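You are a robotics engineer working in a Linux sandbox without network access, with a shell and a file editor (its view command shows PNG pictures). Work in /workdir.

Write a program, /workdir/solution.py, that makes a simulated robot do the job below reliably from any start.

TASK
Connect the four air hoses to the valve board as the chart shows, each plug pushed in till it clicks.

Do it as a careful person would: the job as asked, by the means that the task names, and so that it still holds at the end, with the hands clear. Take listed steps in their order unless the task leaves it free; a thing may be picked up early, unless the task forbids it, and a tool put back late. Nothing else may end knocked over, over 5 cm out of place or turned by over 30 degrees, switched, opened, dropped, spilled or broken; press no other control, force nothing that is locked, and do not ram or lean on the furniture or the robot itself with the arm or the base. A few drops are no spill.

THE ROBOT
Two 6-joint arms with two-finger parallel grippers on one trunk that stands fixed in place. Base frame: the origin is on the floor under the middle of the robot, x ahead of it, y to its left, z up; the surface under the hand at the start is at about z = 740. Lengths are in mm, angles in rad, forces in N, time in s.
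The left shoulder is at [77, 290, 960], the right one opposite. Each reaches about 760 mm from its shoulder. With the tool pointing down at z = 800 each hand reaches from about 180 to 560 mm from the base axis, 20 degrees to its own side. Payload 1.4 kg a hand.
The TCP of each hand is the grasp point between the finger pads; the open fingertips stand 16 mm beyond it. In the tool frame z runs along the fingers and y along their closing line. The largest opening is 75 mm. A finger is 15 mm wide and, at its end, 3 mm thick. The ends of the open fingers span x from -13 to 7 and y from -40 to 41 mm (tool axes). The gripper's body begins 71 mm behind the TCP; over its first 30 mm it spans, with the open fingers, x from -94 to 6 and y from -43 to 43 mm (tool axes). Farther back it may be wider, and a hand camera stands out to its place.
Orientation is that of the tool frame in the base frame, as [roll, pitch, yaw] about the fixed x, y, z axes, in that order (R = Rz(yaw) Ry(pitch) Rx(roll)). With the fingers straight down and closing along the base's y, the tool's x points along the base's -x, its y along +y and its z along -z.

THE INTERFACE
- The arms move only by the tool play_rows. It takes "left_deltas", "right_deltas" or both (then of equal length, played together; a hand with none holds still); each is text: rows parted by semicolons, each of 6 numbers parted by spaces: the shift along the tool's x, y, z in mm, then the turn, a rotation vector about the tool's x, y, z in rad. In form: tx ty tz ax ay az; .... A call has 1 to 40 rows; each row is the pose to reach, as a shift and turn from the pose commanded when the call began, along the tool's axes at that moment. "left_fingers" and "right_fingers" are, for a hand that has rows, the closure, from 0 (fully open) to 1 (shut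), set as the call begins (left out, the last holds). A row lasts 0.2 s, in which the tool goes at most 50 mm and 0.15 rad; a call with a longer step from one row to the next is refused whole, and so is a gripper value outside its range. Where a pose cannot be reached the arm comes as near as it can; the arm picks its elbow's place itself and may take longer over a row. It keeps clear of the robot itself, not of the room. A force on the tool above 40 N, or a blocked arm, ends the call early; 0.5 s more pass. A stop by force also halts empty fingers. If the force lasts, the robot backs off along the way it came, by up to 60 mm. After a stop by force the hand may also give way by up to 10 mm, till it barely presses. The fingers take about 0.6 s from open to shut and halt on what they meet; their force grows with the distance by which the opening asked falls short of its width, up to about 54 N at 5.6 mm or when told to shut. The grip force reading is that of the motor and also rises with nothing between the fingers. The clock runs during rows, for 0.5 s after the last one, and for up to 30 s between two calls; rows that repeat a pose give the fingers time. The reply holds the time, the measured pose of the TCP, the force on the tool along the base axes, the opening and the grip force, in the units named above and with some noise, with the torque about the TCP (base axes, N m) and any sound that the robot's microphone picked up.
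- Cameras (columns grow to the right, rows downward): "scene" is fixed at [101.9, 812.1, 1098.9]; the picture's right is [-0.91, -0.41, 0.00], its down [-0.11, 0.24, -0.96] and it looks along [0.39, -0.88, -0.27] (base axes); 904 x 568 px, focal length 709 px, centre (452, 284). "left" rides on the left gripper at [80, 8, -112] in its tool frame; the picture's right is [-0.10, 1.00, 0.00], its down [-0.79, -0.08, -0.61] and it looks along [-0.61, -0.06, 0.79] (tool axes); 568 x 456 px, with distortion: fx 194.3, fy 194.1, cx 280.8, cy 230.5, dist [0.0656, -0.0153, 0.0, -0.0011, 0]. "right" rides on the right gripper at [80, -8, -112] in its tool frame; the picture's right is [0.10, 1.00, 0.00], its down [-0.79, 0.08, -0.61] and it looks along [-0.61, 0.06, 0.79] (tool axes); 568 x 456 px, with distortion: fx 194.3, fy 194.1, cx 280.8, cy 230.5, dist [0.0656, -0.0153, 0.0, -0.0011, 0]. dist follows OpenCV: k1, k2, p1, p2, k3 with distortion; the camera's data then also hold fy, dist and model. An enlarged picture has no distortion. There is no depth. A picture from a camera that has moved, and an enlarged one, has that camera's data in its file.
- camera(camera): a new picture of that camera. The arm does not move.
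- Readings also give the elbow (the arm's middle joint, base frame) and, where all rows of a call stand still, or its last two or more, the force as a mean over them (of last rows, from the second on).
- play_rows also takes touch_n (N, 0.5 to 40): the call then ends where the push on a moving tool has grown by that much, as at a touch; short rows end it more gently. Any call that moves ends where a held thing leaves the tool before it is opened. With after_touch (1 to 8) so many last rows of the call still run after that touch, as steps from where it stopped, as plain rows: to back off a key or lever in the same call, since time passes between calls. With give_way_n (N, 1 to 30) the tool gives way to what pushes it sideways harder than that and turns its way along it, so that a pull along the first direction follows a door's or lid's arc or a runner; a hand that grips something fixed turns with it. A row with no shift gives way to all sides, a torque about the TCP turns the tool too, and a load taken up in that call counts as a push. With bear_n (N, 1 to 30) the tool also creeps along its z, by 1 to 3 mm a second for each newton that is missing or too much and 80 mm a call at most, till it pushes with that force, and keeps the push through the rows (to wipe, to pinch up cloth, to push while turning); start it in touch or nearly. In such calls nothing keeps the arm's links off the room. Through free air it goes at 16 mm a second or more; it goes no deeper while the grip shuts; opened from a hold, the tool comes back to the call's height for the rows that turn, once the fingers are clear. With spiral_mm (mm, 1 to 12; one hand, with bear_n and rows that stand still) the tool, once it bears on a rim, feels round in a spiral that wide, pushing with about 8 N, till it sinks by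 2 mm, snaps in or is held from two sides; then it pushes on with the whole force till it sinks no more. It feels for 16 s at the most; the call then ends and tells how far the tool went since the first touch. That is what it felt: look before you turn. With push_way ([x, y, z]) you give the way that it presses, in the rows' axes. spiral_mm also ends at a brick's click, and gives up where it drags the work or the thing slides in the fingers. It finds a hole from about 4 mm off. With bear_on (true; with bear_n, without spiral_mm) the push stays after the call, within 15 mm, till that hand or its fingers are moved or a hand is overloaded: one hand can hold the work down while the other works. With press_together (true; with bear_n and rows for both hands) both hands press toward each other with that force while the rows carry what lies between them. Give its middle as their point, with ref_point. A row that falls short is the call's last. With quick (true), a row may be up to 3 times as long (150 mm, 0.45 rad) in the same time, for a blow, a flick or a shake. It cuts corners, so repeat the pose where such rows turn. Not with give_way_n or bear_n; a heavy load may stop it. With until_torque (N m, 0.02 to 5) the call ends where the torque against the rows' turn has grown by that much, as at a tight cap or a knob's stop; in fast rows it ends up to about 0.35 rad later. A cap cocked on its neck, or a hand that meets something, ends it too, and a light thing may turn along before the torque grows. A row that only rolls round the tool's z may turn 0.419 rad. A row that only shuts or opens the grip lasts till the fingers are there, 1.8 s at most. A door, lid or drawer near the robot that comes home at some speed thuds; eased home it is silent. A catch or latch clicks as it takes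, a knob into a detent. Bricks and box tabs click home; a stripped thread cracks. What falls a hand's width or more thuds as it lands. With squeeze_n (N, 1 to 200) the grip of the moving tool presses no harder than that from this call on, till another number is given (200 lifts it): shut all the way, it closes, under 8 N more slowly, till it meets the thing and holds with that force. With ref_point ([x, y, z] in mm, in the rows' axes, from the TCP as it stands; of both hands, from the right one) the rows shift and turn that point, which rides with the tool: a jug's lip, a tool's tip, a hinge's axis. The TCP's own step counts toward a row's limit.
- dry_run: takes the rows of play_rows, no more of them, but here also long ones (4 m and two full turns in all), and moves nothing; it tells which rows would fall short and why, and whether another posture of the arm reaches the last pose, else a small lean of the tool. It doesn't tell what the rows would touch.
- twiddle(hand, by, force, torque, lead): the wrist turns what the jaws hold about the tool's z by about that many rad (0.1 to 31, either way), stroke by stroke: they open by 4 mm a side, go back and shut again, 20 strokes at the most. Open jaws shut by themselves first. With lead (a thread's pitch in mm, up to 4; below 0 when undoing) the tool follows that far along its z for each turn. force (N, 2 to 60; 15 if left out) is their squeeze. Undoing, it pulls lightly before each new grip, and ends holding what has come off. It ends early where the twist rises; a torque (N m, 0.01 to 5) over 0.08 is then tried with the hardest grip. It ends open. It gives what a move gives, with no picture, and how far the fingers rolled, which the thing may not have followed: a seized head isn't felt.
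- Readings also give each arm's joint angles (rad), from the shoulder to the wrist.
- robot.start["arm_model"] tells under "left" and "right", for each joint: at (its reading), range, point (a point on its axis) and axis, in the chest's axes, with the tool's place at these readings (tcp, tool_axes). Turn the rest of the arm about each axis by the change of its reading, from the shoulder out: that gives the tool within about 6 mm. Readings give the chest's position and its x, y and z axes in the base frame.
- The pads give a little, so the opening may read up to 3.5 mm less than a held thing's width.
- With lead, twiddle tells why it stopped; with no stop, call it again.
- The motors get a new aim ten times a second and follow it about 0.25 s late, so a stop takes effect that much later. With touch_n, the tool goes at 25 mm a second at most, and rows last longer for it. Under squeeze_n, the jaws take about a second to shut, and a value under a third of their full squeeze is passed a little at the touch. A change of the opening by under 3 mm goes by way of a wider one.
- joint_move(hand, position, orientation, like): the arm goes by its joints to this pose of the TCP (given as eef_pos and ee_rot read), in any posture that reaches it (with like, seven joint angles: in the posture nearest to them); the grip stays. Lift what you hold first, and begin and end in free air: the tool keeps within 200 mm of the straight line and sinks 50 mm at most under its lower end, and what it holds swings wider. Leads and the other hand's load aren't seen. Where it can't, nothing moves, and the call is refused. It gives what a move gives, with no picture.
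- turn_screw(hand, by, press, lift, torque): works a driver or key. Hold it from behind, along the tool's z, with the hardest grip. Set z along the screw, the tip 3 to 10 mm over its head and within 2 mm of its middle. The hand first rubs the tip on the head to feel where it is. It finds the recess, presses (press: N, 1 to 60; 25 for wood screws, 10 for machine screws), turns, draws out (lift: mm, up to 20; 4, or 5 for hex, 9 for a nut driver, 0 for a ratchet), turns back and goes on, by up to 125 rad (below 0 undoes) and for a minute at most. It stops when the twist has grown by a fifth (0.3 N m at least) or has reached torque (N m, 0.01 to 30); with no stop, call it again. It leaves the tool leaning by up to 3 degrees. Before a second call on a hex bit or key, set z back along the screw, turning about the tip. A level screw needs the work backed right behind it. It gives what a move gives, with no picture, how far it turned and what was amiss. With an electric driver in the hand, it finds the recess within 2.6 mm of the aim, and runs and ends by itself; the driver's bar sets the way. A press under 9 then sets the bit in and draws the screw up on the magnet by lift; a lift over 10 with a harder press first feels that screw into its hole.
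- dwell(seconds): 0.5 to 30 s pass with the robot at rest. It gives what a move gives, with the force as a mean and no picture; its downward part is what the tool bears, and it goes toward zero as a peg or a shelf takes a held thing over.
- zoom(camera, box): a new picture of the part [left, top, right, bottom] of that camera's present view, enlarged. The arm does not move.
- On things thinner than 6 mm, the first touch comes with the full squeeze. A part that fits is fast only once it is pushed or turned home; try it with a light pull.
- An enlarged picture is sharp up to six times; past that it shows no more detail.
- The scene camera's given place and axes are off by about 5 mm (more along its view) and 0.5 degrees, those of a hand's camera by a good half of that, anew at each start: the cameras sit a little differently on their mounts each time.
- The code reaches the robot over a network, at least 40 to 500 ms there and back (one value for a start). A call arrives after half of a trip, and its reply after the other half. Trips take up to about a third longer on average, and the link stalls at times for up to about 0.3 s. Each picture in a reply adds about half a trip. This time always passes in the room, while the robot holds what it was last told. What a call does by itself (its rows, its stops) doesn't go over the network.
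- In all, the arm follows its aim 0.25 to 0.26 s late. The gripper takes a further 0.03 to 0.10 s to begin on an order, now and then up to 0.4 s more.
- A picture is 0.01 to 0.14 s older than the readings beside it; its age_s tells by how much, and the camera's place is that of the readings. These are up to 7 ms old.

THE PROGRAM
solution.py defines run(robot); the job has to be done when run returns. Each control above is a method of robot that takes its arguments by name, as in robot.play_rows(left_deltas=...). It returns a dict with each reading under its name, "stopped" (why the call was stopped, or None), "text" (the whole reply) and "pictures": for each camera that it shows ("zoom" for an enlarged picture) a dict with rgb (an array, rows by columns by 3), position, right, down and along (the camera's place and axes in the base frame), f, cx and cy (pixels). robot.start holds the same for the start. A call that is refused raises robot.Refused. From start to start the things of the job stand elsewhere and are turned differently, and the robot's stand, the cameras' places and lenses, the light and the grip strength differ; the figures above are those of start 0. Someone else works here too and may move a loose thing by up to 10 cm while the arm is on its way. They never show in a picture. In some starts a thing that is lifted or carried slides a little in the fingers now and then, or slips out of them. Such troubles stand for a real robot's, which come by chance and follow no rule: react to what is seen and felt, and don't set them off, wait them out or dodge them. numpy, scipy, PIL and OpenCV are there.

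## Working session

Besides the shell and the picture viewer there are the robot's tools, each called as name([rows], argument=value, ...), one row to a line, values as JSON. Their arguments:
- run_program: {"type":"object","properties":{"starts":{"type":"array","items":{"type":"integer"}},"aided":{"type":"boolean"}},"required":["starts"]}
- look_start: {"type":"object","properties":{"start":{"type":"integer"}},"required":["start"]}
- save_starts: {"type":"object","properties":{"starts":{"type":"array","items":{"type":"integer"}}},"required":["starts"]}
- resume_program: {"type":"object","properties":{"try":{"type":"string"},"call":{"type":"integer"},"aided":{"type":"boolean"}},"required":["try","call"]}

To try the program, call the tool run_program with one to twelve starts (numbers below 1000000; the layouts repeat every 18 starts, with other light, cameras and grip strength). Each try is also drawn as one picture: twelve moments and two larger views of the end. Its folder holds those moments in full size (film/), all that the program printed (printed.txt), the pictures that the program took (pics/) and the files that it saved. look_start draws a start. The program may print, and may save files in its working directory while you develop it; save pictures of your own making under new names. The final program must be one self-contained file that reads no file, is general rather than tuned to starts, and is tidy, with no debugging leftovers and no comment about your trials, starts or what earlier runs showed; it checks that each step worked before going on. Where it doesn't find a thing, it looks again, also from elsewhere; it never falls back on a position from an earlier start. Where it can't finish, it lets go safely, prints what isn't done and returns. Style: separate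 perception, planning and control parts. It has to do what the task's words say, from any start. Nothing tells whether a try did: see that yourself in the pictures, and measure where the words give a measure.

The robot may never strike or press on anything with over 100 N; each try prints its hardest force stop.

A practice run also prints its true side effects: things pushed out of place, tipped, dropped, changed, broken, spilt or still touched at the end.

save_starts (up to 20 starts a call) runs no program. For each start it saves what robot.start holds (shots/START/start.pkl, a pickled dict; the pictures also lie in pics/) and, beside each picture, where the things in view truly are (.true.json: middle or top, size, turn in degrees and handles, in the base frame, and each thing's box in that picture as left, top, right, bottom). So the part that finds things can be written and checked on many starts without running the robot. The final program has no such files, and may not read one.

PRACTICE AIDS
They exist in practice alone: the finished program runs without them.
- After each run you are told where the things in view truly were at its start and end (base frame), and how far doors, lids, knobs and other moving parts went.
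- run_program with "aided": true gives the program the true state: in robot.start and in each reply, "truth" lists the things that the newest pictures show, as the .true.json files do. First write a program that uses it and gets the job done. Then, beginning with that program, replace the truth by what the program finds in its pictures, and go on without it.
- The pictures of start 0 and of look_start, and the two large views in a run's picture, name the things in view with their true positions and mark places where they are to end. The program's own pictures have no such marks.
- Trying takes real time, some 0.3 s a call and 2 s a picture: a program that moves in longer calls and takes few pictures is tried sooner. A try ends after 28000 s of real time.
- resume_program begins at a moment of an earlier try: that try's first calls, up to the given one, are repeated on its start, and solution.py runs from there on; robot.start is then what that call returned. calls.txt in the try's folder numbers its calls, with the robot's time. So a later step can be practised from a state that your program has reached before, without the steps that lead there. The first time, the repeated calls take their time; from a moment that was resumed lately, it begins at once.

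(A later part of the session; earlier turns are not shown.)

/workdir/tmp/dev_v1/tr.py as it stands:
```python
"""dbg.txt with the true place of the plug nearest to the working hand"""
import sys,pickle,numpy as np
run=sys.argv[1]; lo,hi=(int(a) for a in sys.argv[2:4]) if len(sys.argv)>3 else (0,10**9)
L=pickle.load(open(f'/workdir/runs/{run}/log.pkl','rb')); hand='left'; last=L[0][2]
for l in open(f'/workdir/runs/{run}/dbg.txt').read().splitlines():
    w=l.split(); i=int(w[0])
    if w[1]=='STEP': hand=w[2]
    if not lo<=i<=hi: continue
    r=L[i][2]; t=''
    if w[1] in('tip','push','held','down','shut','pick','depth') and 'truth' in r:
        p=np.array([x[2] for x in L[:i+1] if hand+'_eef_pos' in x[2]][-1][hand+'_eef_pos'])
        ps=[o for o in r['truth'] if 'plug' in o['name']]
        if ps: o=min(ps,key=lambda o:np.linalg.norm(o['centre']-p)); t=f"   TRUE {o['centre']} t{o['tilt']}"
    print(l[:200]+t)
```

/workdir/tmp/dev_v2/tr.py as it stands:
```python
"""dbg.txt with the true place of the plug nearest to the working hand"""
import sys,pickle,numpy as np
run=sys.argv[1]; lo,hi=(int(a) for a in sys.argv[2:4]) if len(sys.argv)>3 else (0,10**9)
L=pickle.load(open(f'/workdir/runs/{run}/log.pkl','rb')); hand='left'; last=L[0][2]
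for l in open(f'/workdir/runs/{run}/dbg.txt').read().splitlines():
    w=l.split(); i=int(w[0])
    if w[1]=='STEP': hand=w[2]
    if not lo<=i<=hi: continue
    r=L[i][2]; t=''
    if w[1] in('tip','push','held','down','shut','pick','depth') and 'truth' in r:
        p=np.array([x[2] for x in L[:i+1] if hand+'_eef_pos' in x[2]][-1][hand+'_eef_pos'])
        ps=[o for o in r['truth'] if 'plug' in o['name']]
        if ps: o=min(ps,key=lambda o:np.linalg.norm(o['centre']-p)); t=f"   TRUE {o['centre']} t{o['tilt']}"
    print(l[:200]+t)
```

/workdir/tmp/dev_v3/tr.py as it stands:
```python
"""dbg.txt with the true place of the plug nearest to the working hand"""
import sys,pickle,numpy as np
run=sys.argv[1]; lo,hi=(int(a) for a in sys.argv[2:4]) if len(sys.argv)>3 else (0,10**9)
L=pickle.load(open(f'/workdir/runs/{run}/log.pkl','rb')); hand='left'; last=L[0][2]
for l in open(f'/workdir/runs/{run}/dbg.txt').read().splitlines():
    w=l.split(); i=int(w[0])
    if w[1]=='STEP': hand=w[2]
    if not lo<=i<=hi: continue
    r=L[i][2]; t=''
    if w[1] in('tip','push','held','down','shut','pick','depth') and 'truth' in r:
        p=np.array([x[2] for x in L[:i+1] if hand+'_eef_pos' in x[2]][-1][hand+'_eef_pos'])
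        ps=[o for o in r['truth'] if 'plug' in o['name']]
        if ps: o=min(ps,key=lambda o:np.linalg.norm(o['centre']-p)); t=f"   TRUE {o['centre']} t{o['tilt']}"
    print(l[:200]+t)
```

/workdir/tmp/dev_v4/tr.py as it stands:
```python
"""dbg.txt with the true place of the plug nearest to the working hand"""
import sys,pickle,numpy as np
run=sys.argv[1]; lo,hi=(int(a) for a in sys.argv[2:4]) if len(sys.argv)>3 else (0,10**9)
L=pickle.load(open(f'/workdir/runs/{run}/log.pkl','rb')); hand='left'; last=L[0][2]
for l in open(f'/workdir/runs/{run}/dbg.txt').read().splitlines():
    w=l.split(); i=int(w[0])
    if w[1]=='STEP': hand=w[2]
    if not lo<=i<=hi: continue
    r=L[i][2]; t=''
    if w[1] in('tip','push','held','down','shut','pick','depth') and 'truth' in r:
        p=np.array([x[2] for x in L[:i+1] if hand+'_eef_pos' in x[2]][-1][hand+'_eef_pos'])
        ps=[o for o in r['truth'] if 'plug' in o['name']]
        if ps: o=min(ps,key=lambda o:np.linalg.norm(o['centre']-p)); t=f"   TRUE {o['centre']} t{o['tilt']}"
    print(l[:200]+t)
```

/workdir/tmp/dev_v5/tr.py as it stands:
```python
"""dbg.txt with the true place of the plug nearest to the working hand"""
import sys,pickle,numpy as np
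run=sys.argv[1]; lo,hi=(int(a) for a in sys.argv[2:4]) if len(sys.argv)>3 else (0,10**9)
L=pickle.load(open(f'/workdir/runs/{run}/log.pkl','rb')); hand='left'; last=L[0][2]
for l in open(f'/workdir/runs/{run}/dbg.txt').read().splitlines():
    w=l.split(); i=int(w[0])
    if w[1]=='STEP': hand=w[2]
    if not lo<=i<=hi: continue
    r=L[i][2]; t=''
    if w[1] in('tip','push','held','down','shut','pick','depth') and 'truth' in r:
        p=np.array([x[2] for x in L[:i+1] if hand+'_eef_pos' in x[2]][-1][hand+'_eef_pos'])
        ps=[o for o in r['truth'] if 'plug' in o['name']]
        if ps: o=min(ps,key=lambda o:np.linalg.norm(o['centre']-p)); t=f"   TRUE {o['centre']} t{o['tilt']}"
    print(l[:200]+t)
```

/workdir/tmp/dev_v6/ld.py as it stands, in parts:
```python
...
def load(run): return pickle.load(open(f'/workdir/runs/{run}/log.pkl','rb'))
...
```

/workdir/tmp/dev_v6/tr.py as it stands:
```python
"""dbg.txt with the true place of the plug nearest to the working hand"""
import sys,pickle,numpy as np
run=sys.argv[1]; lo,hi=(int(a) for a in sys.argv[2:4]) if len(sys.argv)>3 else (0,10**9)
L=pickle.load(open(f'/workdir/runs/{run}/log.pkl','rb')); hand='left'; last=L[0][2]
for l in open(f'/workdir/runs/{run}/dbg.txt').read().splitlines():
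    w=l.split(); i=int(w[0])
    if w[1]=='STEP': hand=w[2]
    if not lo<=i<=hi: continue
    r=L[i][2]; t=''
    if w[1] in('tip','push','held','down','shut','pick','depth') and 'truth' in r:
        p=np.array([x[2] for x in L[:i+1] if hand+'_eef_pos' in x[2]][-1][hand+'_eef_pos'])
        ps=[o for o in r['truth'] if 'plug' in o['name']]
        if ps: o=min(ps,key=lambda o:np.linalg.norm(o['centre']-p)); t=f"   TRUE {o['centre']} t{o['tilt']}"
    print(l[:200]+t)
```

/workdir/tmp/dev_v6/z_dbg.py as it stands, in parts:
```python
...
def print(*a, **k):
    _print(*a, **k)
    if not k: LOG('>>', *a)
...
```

run_program(starts=[125,120,123,122,114,110,112,119,124,141], aided=true)

```text
start 125: the program ran to its end; ended at 1025 s after 465 calls; force stops 0; side effects: none; picture: runs/029_start125/film.png
truly, at the start (base frame, mm): blue air hose middle [389.0, -23.0, 743.0]; blue hose plug middle [403.0, 157.0, 747.0], turned 80.0 degrees; blue hose plug middle [374.0, -204.0, 747.0], turned 82.0 degrees; red air hose middle [316.0, 149.0, 743.0]; red hose plug middle [318.0, 329.0, 747.0], turned 91.0 degrees; red hose plug middle [314.0, -32.0, 747.0], turned 72.0 degrees; yellow air hose middle [379.0, 81.0, 743.0]; yellow hose plug middle [396.0, 261.0, 747.0], turned 82.0 degrees; yellow hose plug middle [361.0, -99.0, 747.0], turned 76.0 degrees; green air hose middle [429.0, 55.0, 743.0]; green hose plug middle [433.0, 236.0, 747.0], turned 75.0 degrees; green hose plug middle [425.0, -125.0, 747.0], turned 87.0 degrees; blue handle middle [311.0, -295.0, 757.0], turned 84.0 degrees; yellow handle middle [347.0, -295.0, 757.0], turned 84.0 degrees; black handle middle [383.0, -295.0, 757.0], turned 84.0 degrees; handle board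 middle [383.0, -295.0, 745.0], turned -90.0 degrees
truly, at the end (base frame, mm): blue air hose middle [371.0, 152.0, 764.0]; blue hose plug middle [466.0, 194.0, 786.0], turned -89.0 degrees; blue hose plug middle [466.0, 125.0, 786.0], turned -95.0 degrees; red air hose middle [377.0, 157.0, 769.0]; red hose plug middle [466.0, 246.0, 786.0], turned -42.0 degrees; red hose plug middle [466.0, 75.0, 786.0], turned 153.0 degrees; yellow air hose middle [380.0, -69.0, 772.0]; yellow hose plug middle [466.0, -146.0, 786.0], turned 90.0 degrees; yellow hose plug middle [466.0, 25.0, 786.0], turned 170.0 degrees; green air hose middle [370.0, -60.0, 763.0]; green hose plug middle [466.0, -25.0, 786.0], turned -71.0 degrees; green hose plug middle [466.0, -94.0, 786.0], turned -135.0 degrees; blue handle middle [311.0, -295.0, 757.0], turned 84.0 degrees; yellow handle middle [347.0, -295.0, 757.0], turned 84.0 degrees; black handle middle [383.0, -295.0, 757.0], turned 84.0 degrees; handle board middle [383.0, -295.0, 745.0], turned -90.0 degrees
truly, parts that move: air supply valve turns from 0 (shut) to 90 (open) degrees: 90 at the start, 90 to 90 on the way, 90 at the end
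Chart: C1 red, C2 blue, 1A blue, 1B red, 2A yellow, 2B green, L1 green, L2 yellow
The green hose has clicked into L1.
The green hose has clicked into 2B.
The yellow hose has been moved to make the job easier.
The blue hose has been moved to make the job easier.
The blue hose has been moved to make the job easier.
The blue hose has been moved to make the job easier.
The blue hose has clicked into 1A.
The blue hose has clicked into C2.
The yellow hose has been moved to make the job easier.
The yellow hose has clicked into 2A.
The yellow hose has clicked into L2.
The red hose has been moved to make the job easier.
The red hose has clicked into 1B.
The red hose has clicked into C1.
All four hoses are connected.

start 120: the program ran to its end; ended at 1301 s after 594 calls; force stops 0; side effects: none; picture: runs/029_start120/film.png
truly, at the start (base frame, mm): blue air hose middle [404.0, -3.0, 743.0]; blue hose plug middle [407.0, 177.0, 747.0], turned 80.0 degrees; blue hose plug middle [401.0, -184.0, 747.0], turned 78.0 degrees; red air hose middle [292.0, 86.0, 743.0]; red hose plug middle [281.0, 266.0, 747.0], turned 95.0 degrees; red hose plug middle [303.0, -94.0, 747.0], turned 77.0 degrees; yellow air hose middle [365.0, 79.0, 743.0]; yellow hose plug middle [386.0, 259.0, 747.0], turned 74.0 degrees; yellow hose plug middle [344.0, -100.0, 747.0], turned 72.0 degrees; green air hose middle [436.0, 89.0, 743.0]; green hose plug middle [445.0, 270.0, 747.0], turned 73.0 degrees; green hose plug middle [426.0, -91.0, 747.0], turned 85.0 degrees; blue handle middle [311.0, -295.0, 757.0], turned 84.0 degrees; yellow handle middle [347.0, -295.0, 757.0], turned 84.0 degrees; black handle middle [383.0, -295.0, 757.0], turned 84.0 degrees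; handle board middle [383.0, -295.0, 745.0], turned -90.0 degrees
truly, at the end (base frame, mm): blue air hose middle [371.0, 156.0, 765.0]; blue hose plug middle [467.0, 194.0, 786.0], turned -85.0 degrees; blue hose plug middle [466.0, 125.0, 786.0], turned 119.0 degrees; red air hose middle [377.0, 157.0, 770.0]; red hose plug middle [467.0, 246.0, 786.0], turned -21.0 degrees; red hose plug middle [466.0, 75.0, 786.0], turned 144.0 degrees; yellow air hose middle [380.0, -70.0, 772.0]; yellow hose plug middle [466.0, -146.0, 786.0], turned 4.0 degrees; yellow hose plug middle [466.0, 25.0, 786.0], turned -148.0 degrees; green air hose middle [370.0, -66.0, 763.0]; green hose plug middle [466.0, -25.0, 786.0], turned -88.0 degrees; green hose plug middle [466.0, -94.0, 786.0], turned 137.0 degrees; blue handle middle [311.0, -295.0, 757.0], turned 84.0 degrees; yellow handle middle [347.0, -295.0, 757.0], turned 84.0 degrees; black handle middle [383.0, -295.0, 757.0], turned 84.0 degrees; handle board middle [383.0, -295.0, 745.0], turned -90.0 degrees
truly, parts that move: air supply valve turns from 0 (shut) to 90 (open) degrees: 90 at the start, 90 to 90 on the way, 90 at the end
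Chart: C1 red, C2 blue, 1A blue, 1B red, 2A yellow, 2B green, L1 green, L2 yellow
The blue hose has been moved to make the job easier.
The blue hose has been moved to make the job easier.
The green hose has clicked into L1.
The red hose has been moved to make the job easier.
The blue hose has been moved to make the job easier.
The blue hose has been moved to make the job easier.
The green hose has clicked into 2B.
The blue hose has been moved to make the job easier.
The yellow hose has been moved to make the job easier.
The blue hose has clicked into 1A.
The blue hose has clicked into C2.
The yellow hose has been moved to make the job easier.
The yellow hose has clicked into 2A.
The yellow hose has been moved to make the job easier.
The yellow hose has clicked into L2.
The red hose has been moved to make the job easier.
The red hose has clicked into 1B.
The red hose has clicked into C1.
All four hoses are connected.

start 123: the program ran to its end; ended at 1549 s after 731 calls; force stops 0; side effects: none; picture: runs/029_start123/film.png
truly, at the start (base frame, mm): blue air hose middle [397.0, -55.0, 745.0]; blue hose plug middle [379.0, 122.0, 747.0], turned 126.0 degrees; blue hose plug middle [409.0, -233.0, 747.0], turned 144.0 degrees; red air hose middle [303.0, -13.0, 743.0]; red hose plug middle [302.0, 167.0, 747.0], turned 92.0 degrees; red hose plug middle [305.0, -194.0, 747.0], turned 74.0 degrees; yellow air hose middle [355.0, 48.0, 743.0]; yellow hose plug middle [346.0, 229.0, 747.0], turned 83.0 degrees; yellow hose plug middle [365.0, -132.0, 747.0], turned 82.0 degrees; green air hose middle [402.0, 46.0, 744.0]; green hose plug middle [390.0, 224.0, 747.0], turned 148.0 degrees; green hose plug middle [406.0, -133.0, 747.0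], turned 90.0 degrees; blue handle middle [311.0, -345.0, 757.0], turned 84.0 degrees; yellow handle middle [347.0, -345.0, 757.0], turned 84.0 degrees; black handle middle [383.0, -345.0, 757.0], turned 84.0 degrees; red handle middle [419.0, -345.0, 757.0], turned 84.0 degrees
truly, at the end (base frame, mm): blue air hose middle [420.0, 67.0, 777.0]; blue hose plug middle [466.0, 143.0, 786.0], turned -89.0 degrees; blue hose plug middle [466.0, 75.0, 786.0], turned -91.0 degrees; red air hose middle [380.0, 108.0, 761.0]; red hose plug middle [467.0, 196.0, 786.0], turned -44.0 degrees; red hose plug middle [466.0, 25.0, 786.0], turned 98.0 degrees; yellow air hose middle [395.0, -85.0, 772.0]; yellow hose plug middle [466.0, -196.0, 786.0], turned -16.0 degrees; yellow hose plug middle [466.0, -25.0, 786.0], turned -78.0 degrees; green air hose middle [402.0, -56.0, 778.0]; green hose plug middle [464.0, -75.0, 786.0], turned -85.0 degrees; green hose plug middle [466.0, -144.0, 786.0], turned -132.0 degrees; blue handle middle [311.0, -345.0, 757.0], turned 84.0 degrees; yellow handle middle [347.0, -345.0, 757.0], turned 84.0 degrees; black handle middle [383.0, -345.0, 757.0], turned 84.0 degrees; handle board middle [383.0, -345.0, 745.0], turned -90.0 degrees
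truly, parts that move: air supply valve turns from 0 (shut) to 90 (open) degrees: 90 at the start, 90 to 90 on the way, 90 at the end
Chart: C1 red, C2 blue, 1A blue, 1B red, 2A yellow, 2B green, L1 green, L2 yellow
The blue hose has been moved to make the job easier.
The yellow hose has been moved to make the job easier.
The blue hose has been moved to make the job easier.
The green hose has clicked into L1.
The red hose has been moved to make the job easier.
The blue hose has been moved to make the job easier.
The blue hose has been moved to make the job easier.
The blue hose has been moved to make the job easier.
The blue hose has been moved to make the job easier.
The blue hose has been moved to make the job easier.
The green hose has been moved to make the job easier.
The blue hose has clicked into C2.
The green hose has clicked into 2B.
The yellow hose has been moved to make the job easier.
The yellow hose has clicked into 2A.
The yellow hose has clicked into L2.
The red hose has clicked into 1B.
The red hose has clicked into C1.
Setback: the blue hose doesn't lie where it did.
Setback: the blue hose doesn't lie where it did.
Setback: the blue plug is held back on its way.
Setback: the blue plug is held back on its way.
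Setback: the fingers have no proper hold on the blue hose.
Setback: the fingers have no proper hold on the blue hose.
The blue hose has clicked into 1A.
All four hoses are connected.

start 122: the program ran to its end; ended at 1432 s after 668 calls; force stops 0; side effects: none; picture: runs/029_start122/film.png
truly, at the start (base frame, mm): blue air hose middle [391.0, -79.0, 743.0]; blue hose plug middle [368.0, 101.0, 747.0], turned 107.0 degrees; blue hose plug middle [418.0, -257.0, 747.0], turned 91.0 degrees; red air hose middle [363.0, -81.0, 744.0]; red hose plug middle [442.0, 74.0, 747.0], turned -124.0 degrees; red hose plug middle [360.0, -256.0, 747.0], turned 105.0 degrees; yellow air hose middle [304.0, 62.0, 743.0]; yellow hose plug middle [280.0, 240.0, 747.0], turned 89.0 degrees; yellow hose plug middle [324.0, -118.0, 747.0], turned 80.0 degrees; green air hose middle [388.0, 42.0, 743.0]; green hose plug middle [359.0, 221.0, 747.0], turned 86.0 degrees; green hose plug middle [416.0, -136.0, 747.0], turned 90.0 degrees; blue handle middle [311.0, -345.0, 757.0], turned 84.0 degrees; yellow handle middle [347.0, -345.0, 757.0], turned 84.0 degrees; black handle middle [383.0, -345.0, 757.0], turned 84.0 degrees; handle board middle [383.0, -345.0, 745.0], turned -90.0 degrees
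truly, at the end (base frame, mm): blue air hose middle [370.0, 105.0, 766.0]; blue hose plug middle [466.0, 144.0, 786.0], turned -47.0 degrees; blue hose plug middle [466.0, 75.0, 786.0], turned 125.0 degrees; red air hose middle [378.0, 109.0, 771.0]; red hose plug middle [467.0, 196.0, 786.0], turned 90.0 degrees; red hose plug middle [466.0, 25.0, 786.0], turned 90.0 degrees; yellow air hose middle [381.0, -121.0, 768.0]; yellow hose plug middle [466.0, -196.0, 786.0], turned -57.0 degrees; yellow hose plug middle [466.0, -25.0, 786.0], turned -108.0 degrees; green air hose middle [376.0, -100.0, 761.0]; green hose plug middle [466.0, -75.0, 786.0], turned 89.0 degrees; green hose plug middle [466.0, -144.0, 786.0], turned -103.0 degrees; blue handle middle [311.0, -345.0, 757.0], turned 84.0 degrees; yellow handle middle [347.0, -345.0, 757.0], turned 84.0 degrees; black handle middle [383.0, -345.0, 757.0], turned 84.0 degrees; handle board middle [383.0, -345.0, 745.0], turned -90.0 degrees
truly, parts that move: air supply valve turns from 0 (shut) to 90 (open) degrees: 90 at the start, 90 to 90 on the way, 90 at the end
Chart: C1 red, C2 blue, 1A blue, 1B red, 2A yellow, 2B green, L1 green, L2 yellow
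The red hose has been moved to make the job easier.
The red hose has been moved to make the job easier.
The green hose has clicked into L1.
The green hose has clicked into 2B.
The red hose has been moved to make the job easier.
The blue hose has been moved to make the job easier.
The blue hose has been moved to make the job easier.
The blue hose has been moved to make the job easier.
The blue hose has been moved to make the job easier.
The red hose has been moved to make the job easier.
The blue hose has been moved to make the job easier.
The blue hose has been moved to make the job easier.
The red hose has been moved to make the job easier.
The blue hose has clicked into 1A.
The blue hose has clicked into C2.
The red hose has been moved to make the job easier.
The red hose has clicked into C1.
The red hose has been moved to make the job easier.
The red hose has clicked into 1B.
The yellow hose has been moved to make the job easier.
The yellow hose has clicked into 2A.
The yellow hose has clicked into L2.
All four hoses are connected.

start 114: the program ran to its end; ended at 1449 s after 605 calls; force stops 0; side effects: none; picture: runs/029_start114/film.png
truly, at the start (base frame, mm): blue air hose middle [406.0, -97.0, 749.0]; blue hose plug middle [276.0, 4.0, 747.0], turned -8.0 degrees; blue hose plug middle [463.0, -261.0, 747.0], turned 122.0 degrees; red air hose middle [378.0, 110.0, 743.0]; red hose plug middle [353.0, 288.0, 747.0], turned 104.0 degrees; red hose plug middle [400.0, -70.0, 747.0], turned 145.0 degrees; yellow air hose middle [339.0, -18.0, 743.0]; yellow hose plug middle [320.0, 162.0, 747.0], turned 86.0 degrees; yellow hose plug middle [358.0, -197.0, 747.0], turned 85.0 degrees; green air hose middle [441.0, -15.0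, 744.0]; green hose plug middle [440.0, 165.0, 747.0], turned 17.0 degrees; green hose plug middle [440.0, -196.0, 748.0], turned -179.0 degrees; blue handle middle [311.0, -345.0, 757.0], turned 84.0 degrees; yellow handle middle [347.0, -345.0, 757.0], turned 84.0 degrees; black handle middle [383.0, -345.0, 757.0], turned 84.0 degrees; handle board middle [383.0, -345.0, 745.0], turned -90.0 degrees
truly, at the end (base frame, mm): blue air hose middle [371.0, 105.0, 764.0]; blue hose plug middle [466.0, 144.0, 786.0], turned 86.0 degrees; blue hose plug middle [466.0, 75.0, 786.0], turned 139.0 degrees; red air hose middle [378.0, 106.0, 769.0]; red hose plug middle [466.0, 196.0, 786.0], turned 2.0 degrees; red hose plug middle [466.0, 25.0, 786.0], turned 157.0 degrees; yellow air hose middle [380.0, -98.0, 775.0]; yellow hose plug middle [466.0, -196.0, 786.0], turned -91.0 degrees; yellow hose plug middle [466.0, -25.0, 786.0], turned -90.0 degrees; green air hose middle [372.0, -111.0, 768.0]; green hose plug middle [466.0, -75.0, 786.0], turned 86.0 degrees; green hose plug middle [466.0, -144.0, 786.0], turned -90.0 degrees; blue handle middle [311.0, -345.0, 757.0], turned 84.0 degrees; yellow handle middle [347.0, -345.0, 757.0], turned 84.0 degrees; black handle middle [383.0, -345.0, 757.0], turned 84.0 degrees; handle board middle [383.0, -345.0, 745.0], turned -90.0 degrees
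truly, parts that move: air supply valve turns from 0 (shut) to 90 (open) degrees: 90 at the start, 90 to 90 on the way, 90 at the end
Chart: C1 red, C2 blue, 1A blue, 1B red, 2A yellow, 2B green, L1 green, L2 yellow
The green hose has clicked into 2B.
The yellow hose has been moved to make the job easier.
The blue hose has been moved to make the job easier.
The blue hose has been moved to make the job easier.
The green hose has been moved to make the job easier.
The green hose has clicked into L1.
The blue hose has been moved to make the job easier.
The blue hose has been moved to make the job easier.
The blue hose has been moved to make the job easier.
The yellow hose has been moved to make the job easier.
The blue hose has clicked into 1A.
The blue hose has clicked into C2.
The red hose has been moved to make the job easier.
The red hose has been moved to make the job easier.
The yellow hose has clicked into 2A.
The yellow hose has clicked into L2.
The red hose has been moved to make the job easier.
The red hose has been moved to make the job easier.
The red hose has clicked into 1B.
The red hose has clicked into C1.
All four hoses are connected.

start 110: the program ran to its end; ended at 939 s after 466 calls; force stops 0; side effects: none; picture: runs/029_start110/film.png
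truly, at the start (base frame, mm): blue air hose middle [397.0, -76.0, 744.0]; blue hose plug middle [456.0, 93.0, 747.0], turned -114.0 degrees; blue hose plug middle [375.0, -252.0, 747.0], turned 27.0 degrees; red air hose middle [313.0, -41.0, 743.0]; red hose plug middle [304.0, 139.0, 747.0], turned 95.0 degrees; red hose plug middle [322.0, -221.0, 747.0], turned 76.0 degrees; yellow air hose middle [364.0, 0.0, 743.0]; yellow hose plug middle [373.0, 180.0, 747.0], turned 52.0 degrees; yellow hose plug middle [360.0, -180.0, 747.0], turned 61.0 degrees; green air hose middle [430.0, -35.0, 743.0]; green hose plug middle [418.0, 145.0, 747.0], turned 65.0 degrees; green hose plug middle [442.0, -215.0, 747.0], turned 91.0 degrees; blue handle middle [311.0, -345.0, 757.0], turned 84.0 degrees; yellow handle middle [347.0, -345.0, 757.0], turned 84.0 degrees; black handle middle [383.0, -345.0, 757.0], turned 84.0 degrees; red handle middle [419.0, -345.0, 757.0], turned 84.0 degrees
truly, at the end (base frame, mm): blue air hose middle [371.0, 105.0, 765.0]; blue hose plug middle [467.0, 144.0, 786.0], turned -74.0 degrees; blue hose plug middle [467.0, 75.0, 786.0], turned 102.0 degrees; red air hose middle [377.0, 106.0, 770.0]; red hose plug middle [466.0, 196.0, 786.0], turned -33.0 degrees; red hose plug middle [466.0, 25.0, 786.0], turned 145.0 degrees; yellow air hose middle [381.0, -122.0, 773.0]; yellow hose plug middle [466.0, -196.0, 786.0], turned -90.0 degrees; yellow hose plug middle [466.0, -25.0, 786.0], turned -173.0 degrees; green air hose middle [370.0, -112.0, 763.0]; green hose plug middle [466.0, -75.0, 786.0], turned -93.0 degrees; green hose plug middle [466.0, -144.0, 786.0], turned 91.0 degrees; blue handle middle [311.0, -345.0, 757.0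], turned 84.0 degrees; yellow handle middle [347.0, -345.0, 757.0], turned 84.0 degrees; black handle middle [383.0, -345.0, 757.0], turned 84.0 degrees; handle board middle [383.0, -345.0, 745.0], turned -90.0 degrees
truly, parts that move: air supply valve turns from 0 (shut) to 90 (open) degrees: 90 at the start, 90 to 90 on the way, 90 at the end
Chart: C1 red, C2 blue, 1A blue, 1B red, 2A yellow, 2B green, L1 green, L2 yellow
The blue hose has been moved to make the job easier.
The green hose has clicked into L1.
The red hose has been moved to make the job easier.
The yellow hose has been moved to make the job easier.
The blue hose has been moved to make the job easier.
The green hose has clicked into 2B.
The blue hose has clicked into 1A.
The blue hose has clicked into C2.
The yellow hose has been moved to make the job easier.
The yellow hose has clicked into 2A.
The yellow hose has clicked into L2.
The red hose has been moved to make the job easier.
The red hose has clicked into 1B.
The red hose has clicked into C1.
All four hoses are connected.

start 112: the program ran to its end; ended at 1334 s after 572 calls; force stops 0; side effects: none; picture: runs/029_start112/film.png
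truly, at the start (base frame, mm): blue air hose middle [374.0, 80.0, 743.0]; blue hose plug middle [371.0, 261.0, 747.0], turned 82.0 degrees; blue hose plug middle [377.0, -100.0, 747.0], turned 80.0 degrees; red air hose middle [358.0, -72.0, 743.0]; red hose plug middle [311.0, 102.0, 747.0], turned 107.0 degrees; red hose plug middle [405.0, -246.0, 747.0], turned 93.0 degrees; yellow air hose middle [320.0, 59.0, 743.0]; yellow hose plug middle [310.0, 239.0, 747.0], turned 77.0 degrees; yellow hose plug middle [329.0, -122.0, 747.0], turned 77.0 degrees; green air hose middle [416.0, 6.0, 743.0]; green hose plug middle [420.0, 186.0, 747.0], turned 74.0 degrees; green hose plug middle [412.0, -175.0, 747.0], turned 87.0 degrees; blue handle middle [311.0, -345.0, 757.0], turned 84.0 degrees; yellow handle middle [347.0, -345.0, 757.0], turned 84.0 degrees; black handle middle [383.0, -345.0, 757.0], turned 84.0 degrees; red handle middle [419.0, -345.0, 757.0], turned 84.0 degrees
truly, at the end (base frame, mm): blue air hose middle [371.0, 102.0, 765.0]; blue hose plug middle [466.0, 144.0, 786.0], turned 17.0 degrees; blue hose plug middle [466.0, 75.0, 786.0], turned 92.0 degrees; red air hose middle [377.0, 106.0, 771.0]; red hose plug middle [466.0, 196.0, 786.0], turned -71.0 degrees; red hose plug middle [466.0, 25.0, 786.0], turned 137.0 degrees; yellow air hose middle [378.0, -113.0, 764.0]; yellow hose plug middle [466.0, -196.0, 786.0], turned -47.0 degrees; yellow hose plug middle [466.0, -25.0, 786.0], turned 158.0 degrees; green air hose middle [375.0, -109.0, 770.0]; green hose plug middle [466.0, -75.0, 786.0], turned -90.0 degrees; green hose plug middle [466.0, -144.0, 786.0], turned -90.0 degrees; blue handle middle [311.0, -345.0, 757.0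], turned 84.0 degrees; yellow handle middle [347.0, -345.0, 757.0], turned 84.0 degrees; black handle middle [383.0, -345.0, 757.0], turned 84.0 degrees; handle board middle [383.0, -345.0, 745.0], turned -90.0 degrees
truly, parts that move: air supply valve turns from 0 (shut) to 90 (open) degrees: 90 at the start, 90 to 90 on the way, 90 at the end
Chart: C1 red, C2 blue, 1A blue, 1B red, 2A yellow, 2B green, L1 green, L2 yellow
The green hose has clicked into L1.
The yellow hose has been moved to make the job easier.
The blue hose has been moved to make the job easier.
The green hose has clicked into 2B.
The yellow hose has been moved to make the job easier.
The red hose has been moved to make the job easier.
The red hose has been moved to make the job easier.
The red hose has been moved to make the job easier.
The blue hose has been moved to make the job easier.
The blue hose has clicked into 1A.
The blue hose has clicked into C2.
The red hose has been moved to make the job easier.
The red hose has clicked into C1.
The yellow hose has been moved to make the job easier.
The yellow hose has been moved to make the job easier.
The red hose has clicked into 1B.
The yellow hose has been moved to make the job easier.
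The yellow hose has clicked into 2A.
The yellow hose has clicked into L2.
All four hoses are connected.

start 119: the program ran to its end; ended at 1472 s after 684 calls; force stops 0; side effects: none; picture: runs/029_start119/film.png
truly, at the start (base frame, mm): blue air hose middle [405.0, -130.0, 745.0]; blue hose plug middle [371.0, 47.0, 747.0], turned -66.0 degrees; blue hose plug middle [438.0, -307.0, 747.0], turned 66.0 degrees; red air hose middle [295.0, 10.0, 743.0]; red hose plug middle [288.0, 191.0, 747.0], turned 94.0 degrees; red hose plug middle [302.0, -170.0, 747.0], turned 75.0 degrees; yellow air hose middle [339.0, 72.0, 743.0]; yellow hose plug middle [349.0, 253.0, 747.0], turned 77.0 degrees; yellow hose plug middle [330.0, -108.0, 747.0], turned 76.0 degrees; green air hose middle [398.0, -48.0, 743.0]; green hose plug middle [438.0, 128.0, 747.0], turned 25.0 degrees; green hose plug middle [359.0, -223.0, 747.0], turned 67.0 degrees; blue handle middle [311.0, -395.0, 757.0], turned 84.0 degrees; yellow handle middle [347.0, -395.0, 757.0], turned 84.0 degrees; black handle middle [383.0, -395.0, 757.0], turned 84.0 degrees; handle board middle [383.0, -395.0, 745.0], turned -90.0 degrees
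truly, at the end (base frame, mm): blue air hose middle [405.0, 16.0, 771.0]; blue hose plug middle [466.0, 94.0, 786.0], turned -77.0 degrees; blue hose plug middle [466.0, 25.0, 786.0], turned -90.0 degrees; red air hose middle [412.0, 21.0, 789.0]; red hose plug middle [466.0, 145.0, 786.0], turned 92.0 degrees; red hose plug middle [466.0, -25.0, 786.0], turned -177.0 degrees; yellow air hose middle [409.0, -125.0, 783.0]; yellow hose plug middle [466.0, -246.0, 786.0], turned 88.0 degrees; yellow hose plug middle [466.0, -75.0, 786.0], turned 92.0 degrees; green air hose middle [376.0, -144.0, 762.0]; green hose plug middle [466.0, -125.0, 786.0], turned -90.0 degrees; green hose plug middle [466.0, -194.0, 786.0], turned -90.0 degrees; blue handle middle [311.0, -395.0, 757.0], turned 84.0 degrees; yellow handle middle [347.0, -395.0, 757.0], turned 84.0 degrees; black handle middle [383.0, -395.0, 757.0], turned 84.0 degrees; handle board middle [383.0, -395.0, 745.0], turned -90.0 degrees
truly, parts that move: air supply valve turns from 0 (shut) to 90 (open) degrees: 90 at the start, 90 to 90 on the way, 90 at the end
Chart: C1 red, C2 blue, 1A blue, 1B red, 2A yellow, 2B green, L1 green, L2 yellow
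The blue hose has been moved to make the job easier.
The blue hose has been moved to make the job easier.
The green hose has clicked into L1.
The green hose has clicked into 2B.
The red hose has been moved to make the job easier.
The blue hose has been moved to make the job easier.
The blue hose has been moved to make the job easier.
The blue hose has been moved to make the job easier.
The yellow hose has been moved to make the job easier.
The blue hose has been moved to make the job easier.
The blue hose has been moved to make the job easier.
The blue hose has been moved to make the job easier.
The yellow hose has been moved to make the job easier.
The yellow hose has been moved to make the job easier.
The blue hose has clicked into C2.
The red hose has clicked into 1B.
The yellow hose has been moved to make the job easier.
The blue hose has been moved to make the job easier.
The blue hose has clicked into 1A.
The red hose has clicked into C1.
The yellow hose has been moved to make the job easier.
The yellow hose has clicked into 2A.
The yellow hose has clicked into L2.
All four hoses are connected.

start 124: the program ran to its end; ended at 1147 s after 542 calls; force stops 0; side effects: none; picture: runs/029_start124/film.png
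truly, at the start (base frame, mm): blue air hose middle [406.0, -115.0, 744.0]; blue hose plug middle [408.0, 66.0, 747.0], turned -81.0 degrees; blue hose plug middle [406.0, -295.0, 747.0], turned 91.0 degrees; red air hose middle [289.0, -53.0, 743.0]; red hose plug middle [256.0, 123.0, 747.0], turned 107.0 degrees; red hose plug middle [293.0, -233.0, 747.0], turned 64.0 degrees; yellow air hose middle [318.0, 44.0, 743.0]; yellow hose plug middle [286.0, 220.0, 747.0], turned 99.0 degrees; yellow hose plug middle [345.0, -134.0, 747.0], turned 89.0 degrees; green air hose middle [416.0, 30.0, 743.0]; green hose plug middle [419.0, 210.0, 747.0], turned 68.0 degrees; green hose plug middle [414.0, -151.0, 747.0], turned 26.0 degrees; yellow handle middle [347.0, -395.0, 757.0], turned 84.0 degrees; blue handle middle [311.0, -395.0, 757.0], turned 84.0 degrees; black handle middle [383.0, -395.0, 757.0], turned 84.0 degrees; red handle middle [419.0, -395.0, 757.0], turned 84.0 degrees
truly, at the end (base frame, mm): blue air hose middle [371.0, 54.0, 765.0]; blue hose plug middle [467.0, 94.0, 786.0], turned -82.0 degrees; blue hose plug middle [466.0, 25.0, 786.0], turned 95.0 degrees; red air hose middle [377.0, 56.0, 770.0]; red hose plug middle [467.0, 146.0, 786.0], turned -86.0 degrees; red hose plug middle [466.0, -25.0, 786.0], turned -171.0 degrees; yellow air hose middle [378.0, -161.0, 766.0]; yellow hose plug middle [466.0, -246.0, 786.0], turned -92.0 degrees; yellow hose plug middle [466.0, -75.0, 786.0], turned 111.0 degrees; green air hose middle [375.0, -172.0, 776.0]; green hose plug middle [466.0, -125.0, 786.0], turned -89.0 degrees; green hose plug middle [466.0, -194.0, 786.0], turned -90.0 degrees; blue handle middle [311.0, -395.0, 757.0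], turned 84.0 degrees; yellow handle middle [347.0, -395.0, 757.0], turned 84.0 degrees; black handle middle [383.0, -395.0, 757.0], turned 84.0 degrees; handle board middle [383.0, -395.0, 745.0], turned -90.0 degrees
truly, parts that move: air supply valve turns from 0 (shut) to 90 (open) degrees: 90 at the start, 90 to 90 on the way, 90 at the end
Chart: C1 red, C2 blue, 1A blue, 1B red, 2A yellow, 2B green, L1 green, L2 yellow
The red hose has been moved to make the job easier.
The blue hose has been moved to make the job easier.
The green hose has clicked into L1.
The green hose has clicked into 2B.
The blue hose has been moved to make the job easier.
The red hose has been moved to make the job easier.
The red hose has been moved to make the job easier.
The blue hose has been moved to make the job easier.
The blue hose has been moved to make the job easier.
The blue hose has clicked into 1A.
The blue hose has clicked into C2.
The yellow hose has been moved to make the job easier.
The yellow hose has clicked into 2A.
The yellow hose has clicked into L2.
The red hose has been moved to make the job easier.
The red hose has clicked into 1B.
The red hose has clicked into C1.
All four hoses are connected.

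start 141: the program ran to its end; ended at 1510 s after 609 calls; force stops 0; side effects: none; picture: runs/029_start141/film.png
truly, at the start (base frame, mm): blue air hose middle [397.0, -55.0, 745.0]; blue hose plug middle [379.0, 122.0, 747.0], turned 126.0 degrees; blue hose plug middle [409.0, -233.0, 747.0], turned 144.0 degrees; red air hose middle [303.0, -13.0, 743.0]; red hose plug middle [302.0, 167.0, 747.0], turned 92.0 degrees; red hose plug middle [305.0, -194.0, 747.0], turned 74.0 degrees; yellow air hose middle [355.0, 48.0, 743.0]; yellow hose plug middle [346.0, 229.0, 747.0], turned 83.0 degrees; yellow hose plug middle [365.0, -132.0, 747.0], turned 82.0 degrees; green air hose middle [402.0, 46.0, 744.0]; green hose plug middle [390.0, 224.0, 747.0], turned 148.0 degrees; green hose plug middle [406.0, -133.0, 747.0], turned 90.0 degrees; blue handle middle [311.0, -345.0, 757.0], turned 84.0 degrees; yellow handle middle [347.0, -345.0, 757.0], turned 84.0 degrees; black handle middle [383.0, -345.0, 757.0], turned 84.0 degrees; handle board middle [383.0, -345.0, 745.0], turned -90.0 degrees
truly, at the end (base frame, mm): blue air hose middle [371.0, 107.0, 766.0]; blue hose plug middle [466.0, 144.0, 786.0], turned 90.0 degrees; blue hose plug middle [466.0, 75.0, 786.0], turned 91.0 degrees; red air hose middle [376.0, 105.0, 774.0]; red hose plug middle [467.0, 196.0, 786.0], turned -90.0 degrees; red hose plug middle [466.0, 25.0, 786.0], turned 140.0 degrees; yellow air hose middle [399.0, -134.0, 765.0]; yellow hose plug middle [466.0, -196.0, 786.0], turned -89.0 degrees; yellow hose plug middle [466.0, -25.0, 786.0], turned -109.0 degrees; green air hose middle [381.0, -109.0, 782.0]; green hose plug middle [463.0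, -75.0, 785.0], turned 88.0 degrees; green hose plug middle [466.0, -144.0, 786.0], turned -91.0 degrees; blue handle middle [311.0, -345.0, 757.0], turned 84.0 degrees; yellow handle middle [347.0, -345.0, 757.0], turned 84.0 degrees; black handle middle [383.0, -345.0, 757.0], turned 84.0 degrees; handle board middle [383.0, -345.0, 745.0], turned -90.0 degrees
truly, parts that move: air supply valve turns from 0 (shut) to 90 (open) degrees: 90 at the start, 90 to 90 on the way, 90 at the end
Chart: C1 red, C2 blue, 1A blue, 1B red, 2A yellow, 2B green, L1 green, L2 yellow
The blue hose has been moved to make the job easier.
The blue hose has been moved to make the job easier.
The yellow hose has been moved to make the job easier.
The blue hose has been moved to make the job easier.
The red hose has been moved to make the job easier.
The green hose has clicked into 2B.
Setback: the green plug is held back on its way.
The green hose has clicked into L1.
The blue hose has been moved to make the job easier.
The blue hose has been moved to make the job easier.
The blue hose has clicked into 1A.
The blue hose has clicked into C2.
The yellow hose has been moved to make the job easier.
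The yellow hose has clicked into 2A.
The yellow hose has clicked into L2.
The red hose has been moved to make the job easier.
The red hose has clicked into 1B.
The red hose has clicked into C1.
All four hoses are connected.
```

```bash
cd /workdir/dev && cat seat.py && python3 seat.py ../runs/029_* | cut -c1-400; grep -h -E "heard" ../runs/029_start141/dbg.txt ../runs/029_start123/dbg.txt | cut -c1-120; python3 st.py ../runs/029_start141 | cut -c1-220
```

```text
"""changes of the seated plugs' depth, and sounds"""
import sys,pickle
for run in sys.argv[1:]:
    L=pickle.load(open(f'/workdir/runs/{run}/log.pkl','rb')); last={}; out=[]
    for i,l in enumerate(L):
        for o in l[2].get('truth',[]):
            x,y,z=o.get('centre',(0,0,0))
            if 'plug' in o['name'] and x>458 and 782<z<790:
                k=(o['name'][0],round(y/12))
                if k in last and x<last[k]-1.5: out.append(f'{i}:{k[0]}{y:.0f} {last[k]:.0f}->{x:.0f}'); last[k]=x
                last[k]=max(x,last.get(k,0))
        if 'heard' in l[2]['text']:
            h=[t for t in l[2]['text'].splitlines() if t.startswith('heard')][0]
            if 'snap' not in h: out.append(f'{i}:{h}')
    print(run,' | '.join(out[:20]))
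../runs/029_start110 
../runs/029_start112 
../runs/029_start114 
../runs/029_start119 
../runs/029_start120 
../runs/029_start122 
../runs/029_start123 641:g-74 466->464
../runs/029_start124 
../runs/029_start125 
../runs/029_start141 247:g-76 465->463
224   TEXT heard: snap
283   TEXT heard: snap
366   TEXT heard: snap
408   TEXT heard: snap
467   TEXT heard: snap
503   TEXT heard: snap
559   TEXT heard: snap
596   TEXT heard: snap
144   TEXT heard: snap
348   TEXT heard: snap
383   TEXT heard: snap
442   TEXT heard: snap
479   TEXT heard: snap
521   TEXT heard: snap
557   TEXT heard: snap
718   TEXT heard: snap
== ../runs/029_start141
  50 l blue   P  -95.  113. >-100,205  c -8.0 [15 18 180 g26 c1.4] gap13.9 
  73 l blue   S -103.  167. >-109,218  c -9.2 [15 0 0 g15 c0.0] gap2.5 
  96 l yellow P -158.  215. >-140,255  c  4.9 [15 0 180 g26 c0.0] gap15.5 
 118 l blue   S -114.  226. >-109,251  c -7.2 [15 0 0 g15 c0.0] gap1.9 
 142 l red    P -173.  158. >-180,255  c 12.0 [15 0 180 g26 c0.0] gap15.5 
 165 l blue   S -104.   58. >-141,50   c 13.3 [15 0 0 g15 c20.0] 
 169 l green  P  -87.  305. >2B        c 16.4 [38 0 0 g26 c0.0] gap15.5 H.75 rrrrrrH.73 rrrr snap P11.9
 234 r green  P  -43.  -88. >L1        c 10.1 [43 -16 24 g36 c7.9] gap13.9  !!the green plug is held back on its way.
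 257 r green  P  -31. -125. >L1        c  2.6 [38 8 16 g32 c2.4] gap16.1 H.76 r snap P12.4
 293 l blue   S -125.   87. >-98,150   c  1.1 [15 0 180 g15 c0.0] gap1.9 
 317 l blue   S -115.  222. >-100,276  c -1.4 [15 0 0 g15 c0.0] gap2.2 
 339 l blue   P  -70.  -31. >1A        c  3.7 [38 0 0 g26 c0.0] gap15.5 H.67 r snap P12.6
 376 l blue   P -105.  332. >C2        c  0.0 [38 0 0 g26 c0.0] gap15.5 H.61 rrrrr snap P12.5
 418 l yellow P -141.  253. >-140,310  c -5.6 [15 0 0 g26 c0.0] gap15.8 
 441 l yellow P -161.  -26. >2A        c  3.5 [38 0 0 g22 c1.5] gap15.5 H.69 r snap P12.6
 477 r yellow P -154.  242. >L2        c  0.0 [43 8 0 g26 c0.5] gap15.2 H.80 r snap P12.9
 513 l red    P -183.  254. >-180,310  c -5.6 [15 0 0 g26 c0.0] gap15.8 
 536 l red    P -183.  -30. >1B        c  0.0 [38 0 0 g26 c0.0] gap15.5 H.69 r snap P12.2
 569 l red    P -181.  281. >C1        c  0.5 [33 8 -8 g29 c0.8] gap14.9 H.62 rr snap P12.7
```

```bash
cd /workdir/dev && python3 tr.py 029_start141 165 260 | cut -c1-210; python3 - <<'E'
import pickle,numpy as np
for run in ('029_start141','029_start123'):
    L=pickle.load(open(f'/workdir/runs/{run}/log.pkl','rb')); last=None
    for i,l in enumerate(L):
        for o in l[2].get('truth',[]):
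            if o['name'].startswith('green hose plug') and abs(o['centre'][1]+75)<6 and o['centre'][0]>455:
                k=(tuple(np.round(o['centre'],0)),round(o['tilt']))
                if k!=last: print(run,i,l[0],o['centre'],o['tilt'],o.get('turn'))
                last=k
E
```

```text
165 PLUGS r(-172,-82,-90;1.9) r(-183,254,89;0.6) y(-117,-83,-87;1.7) y(-140,257,89;1.0) g(-80,-30,-77;1.5) g(-87,305,88;1.1) b(-92,-52,-90;1.5) b(-117,287,96;1.1) cpu 70 real 404
165 STEP left blue [-104.   58.    3.] Stretch port False place (array([-141.,   50.,    3.]), np.float64(-83.0)) grip [15.  0.  0.] gap 15 cost 13.3
168   approach [-106.3   58.3    2.8] h -88 q 0.00 grip [15.  0.  0.] gap 15 cost 20.0 was 0.0
169 PLUGS r(-172,-82,-90;1.9) r(-183,254,89;0.6) y(-117,-83,-87;1.7) y(-140,257,89;1.0) g(-80,-30,-77;1.5) g(-87,305,88;1.1) b(-92,-52,-90;1.5) b(-117,287,96;1.1) cpu 78 real 429
169 STEP left green [-87. 305.   7.] Plug port 2B place None grip [38.  0.  0.] gap 26 cost 16.4
172   approach [-86.  305.5   6.5] h 89 q 0.68 grip [38.  0.  0.] gap 26 cost 0.0 was 0.0
174   pick [-86.1 305.5   6.6] [-0.  -0.8] h 89 q 0.71   TRUE [389.0, 315.0, 747.0] t90
177   down [-1.4  0.1  1.4] [ 0.9  0.3 -0.2] F [-1.4, -1.1, 7.7] gap 26.4 0.2   TRUE [389.0, 315.0, 747.0] t90
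179   shut [-0.7 -0.1  1.9] [ 0.9 -0.  -0.2] F [0.6, -0.5, 2.5] gap 15.5 53.9   TRUE [389.0, 315.0, 748.0] t90
187   held [ 1.4  0.1 16.5] change [ 2.3  0.1 -2.2] [ 30.  -11.3   2.9] q 0.75   TRUE [438.0, -74.0, 784.0] t100
187   mouth [0.  1.2 2. ]
191     tip steady [-5.9  2.6  5.8] F [-3.2, 4.1, -0.1]   TRUE [445.0, -72.0, 794.0] t89
192     tip touch [ 4.4  3.4 -1.9] F [-9.8, 6.1, 0.7]   TRUE [454.0, -73.0, 786.0] t89
192   room -0.09943192853897997 [4.4 1.2 2. ]
193     tip rub 1.7 -1.6 [  0.4   3.1 -10.5] F [-4.5, -1.4, 3.2]   TRUE [454.0, -73.0, 778.0] t89
194     tip shove 13.0 [  0.2   2.5 -10.4] F [-5.7, 1.5, 1.9]   TRUE [454.0, -73.0, 778.0] t88
195     tip rub 1.7 -0.7 [ 0.3  3.1 -5.3] F [-1.8, -0.4, -3.0]   TRUE [453.0, -72.0, 781.0] t89
196     tip shove 13.0 [ 0.5  2.5 -6.1] F [-5.7, 0.5, 1.0]   TRUE [454.0, -74.0, 782.0] t89
197     tip rub 3.5 0.3 [ -0.3   4.7 -19.6] F [-2.6, -1.8, 1.8]   TRUE [453.0, -71.0, 769.0] t89
198     tip shove 13.0 [  0.    5.  -20.1] F [-10.0, 4.8, 1.1]   TRUE [453.0, -71.0, 768.0] t88
199     tip rub 3.5 1.2 [ 0.1  3.7 -4.6] F [-1.4, -2.0, -3.4]   TRUE [453.0, -71.0, 781.0] t89
200     tip shove 13.0 [ 0.1  3.8 -6.1] F [-7.6, 2.2, 1.6]   TRUE [454.0, -72.0, 782.0] t89
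201     tip rub -0.1 1.3 [ -0.9  -4.8 -15.2] F [-4.8, 2.0, 1.7]   TRUE [453.0, -80.0, 773.0] t89
202     tip shove 13.0 [ -0.1  -4.6 -15.5] F [-9.8, 7.2, 0.9]   TRUE [453.0, -81.0, 773.0] t88
203     tip rub -0.1 -2.0 [ 0.6  4.8 -7.9] F [-2.5, 0.2, -3.4]   TRUE [453.0, -71.0, 778.0] t88
204     tip shove 13.0 [ 0.3  5.  -9. ] F [-9.3, 5.8, 1.0]   TRUE [453.0, -71.0, 780.0] t88
210   held [ 1.4  0.1 16.8] change [ 0.2 -0.1 -0.2] [-0.4 -0.5  0.1] q 0.73   TRUE [446.0, -76.0, 794.0] t90
210   mouth [ 0.  -1.2  1.2]
214     tip steady [-4.2  1.8  8.4] F [-0.1, 0.0, 1.7]   TRUE [451.0, -75.0, 796.0] t89
215     tip touch [ 0.3  5.8 -0.5] F [-10.6, 5.8, 0.8]   TRUE [454.0, -73.0, 788.0] t88
215   room -0.5001042751284501 [ 4.7 -1.2  1.2]
216     tip rub 1.7 -1.6 [ -0.1   4.3 -14.8] F [-5.1, 2.0, 2.5]   TRUE [454.0, -74.0, 773.0] t89
217     tip shove 13.0 [  0.2   4.5 -14.9] F [-6.9, 2.2, 2.1]   TRUE [454.0, -74.0, 773.0] t89
218     tip rub 1.7 0.2 [ 0.2 -0.3 -2. ] F [0.3, -2.0, -2.8]   TRUE [454.0, -78.0, 784.0] t88
219     tip shove 13.0 [ 0.   0.5 -4.4] F [-10.0, 5.3, 0.4]   TRUE [454.0, -78.0, 784.0] t87
220     tip rub 3.5 -1.2 [ -0.5   6.6 -18.7] F [-4.4, 2.2, 2.1]   TRUE [453.0, -71.0, 769.0] t89
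221     tip shove 13.0 [  0.4   5.9 -19.1] F [-7.8, 3.5, 0.4]   TRUE [454.0, -72.0, 769.0] t88
222     tip rub 3.5 1.0 [-0.   2.  -2.9] F [-1.5, -0.4, -3.7]   TRUE [453.0, -75.0, 782.0] t88
223     tip shove 13.0 [ 8.4  2.6 -1.2] F [-3.0, -0.8, 4.6]   TRUE [462.0, -75.0, 786.0] t89
224   TEXT heard: snap
224     tip shove 24.0 [11.9  2.9 -1. ] F [-9.0, 7.1, -0.1]   TRUE [465.0, -75.0, 786.0] t89
224 >> The green hose has clicked into 2B.
234 PLUGS r(-172,-83,-90;1.9) r(-182,254,90;0.6) y(-116,-83,-80;1.6) y(-140,256,89;1.0) g(-43,-88,-51;1.4) b(-93,-52,-88;1.4) b(-117,287,97;1.1) cpu 88 real 634
234 STEP right green [-43. -88.   7.] Plug port L1 place None grip [ 43. -16.  24.] gap 36 cost 10.1
237   approach [-42.8 -87.4   6.9] h -50 q 0.54 grip [ 43. -16.  24.] gap 36 cost 7.9 was 10.1
239   pick [-42.2 -88.7   7.2] [ 0.7 -0.1] h -50 q 0.81   TRUE [465.0, -75.0, 786.0] t89
242   down [ 1.1 -0.1 -0.7] [ 0.2 -0.3  0.3] F [-0.7, 1.5, 1.4] gap 36.0 0.0   TRUE [439.0, -97.0, 747.0] t90
244   shut [ 2.   1.8 -0.5] [ 0.4 -0.8  0.5] F [0.1, 3.2, 1.9] gap 13.9 54.1   TRUE [446.0, -92.0, 748.0] t90
246 >> Setback: the green plug is held back on its way.
257 PLUGS r(-171,-82,-90;1.8) r(-183,255,90;0.6) y(-145,-86,-98;1.5) y(-141,252,88;1.0) g(-31,-125,-34;0.9) b(-125,200,91;1.2) b(-128,-138,-93;1.0) cpu 98 real 708
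257 STEP right green [ -31. -125.    7.] Plug port L1 place None grip [38. 16.  8.] gap 29 cost 2.6
260   approach [ -31.5 -127.3    8. ] h -33 q 0.79 grip [38.  8. 16.] gap 32 cost 2.4 was 2.6
029_start141 223 play_rows [462.0, -75.0, 786.0] 89 None
029_start141 224 play_rows [465.0, -75.0, 786.0] 89 None
029_start141 244 play_rows [465.0, -76.0, 787.0] 87 None
029_start141 245 play_rows [465.0, -75.0, 788.0] 83 None
029_start141 246 play_rows [464.0, -77.0, 789.0] 79 None
029_start141 247 play_rows [463.0, -76.0, 783.0] 101 None
029_start141 248 play_rows [463.0, -76.0, 783.0] 100 None
029_start141 250 play_rows [463.0, -76.0, 785.0] 92 None
029_start141 265 play_rows [463.0, -75.0, 785.0] 92 None
029_start141 267 play_rows [463.0, -75.0, 785.0] 93 None
029_start141 268 play_rows [463.0, -75.0, 785.0] 92 None
029_start123 381 play_rows [460.0, -75.0, 786.0] 91 None
029_start123 382 play_rows [461.0, -75.0, 786.0] 91 None
029_start123 383 play_rows [466.0, -75.0, 786.0] 90 None
029_start123 617 play_rows [465.0, -72.0, 787.0] 85 None
029_start123 618 play_rows [465.0, -75.0, 785.0] 92 None
029_start123 640 play_rows [465.0, -75.0, 786.0] 91 None
029_start123 641 play_rows [464.0, -74.0, 786.0] 89 None
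029_start123 642 play_rows [464.0, -75.0, 786.0] 90 None
029_start123 682 play_rows [464.0, -75.0, 786.0] 91 None
029_start123 686 play_rows [464.0, -75.0, 785.0] 92 None
029_start123 713 play_rows [464.0, -75.0, 786.0] 92 None
029_start123 716 play_rows [464.0, -75.0, 786.0] 91 None
```

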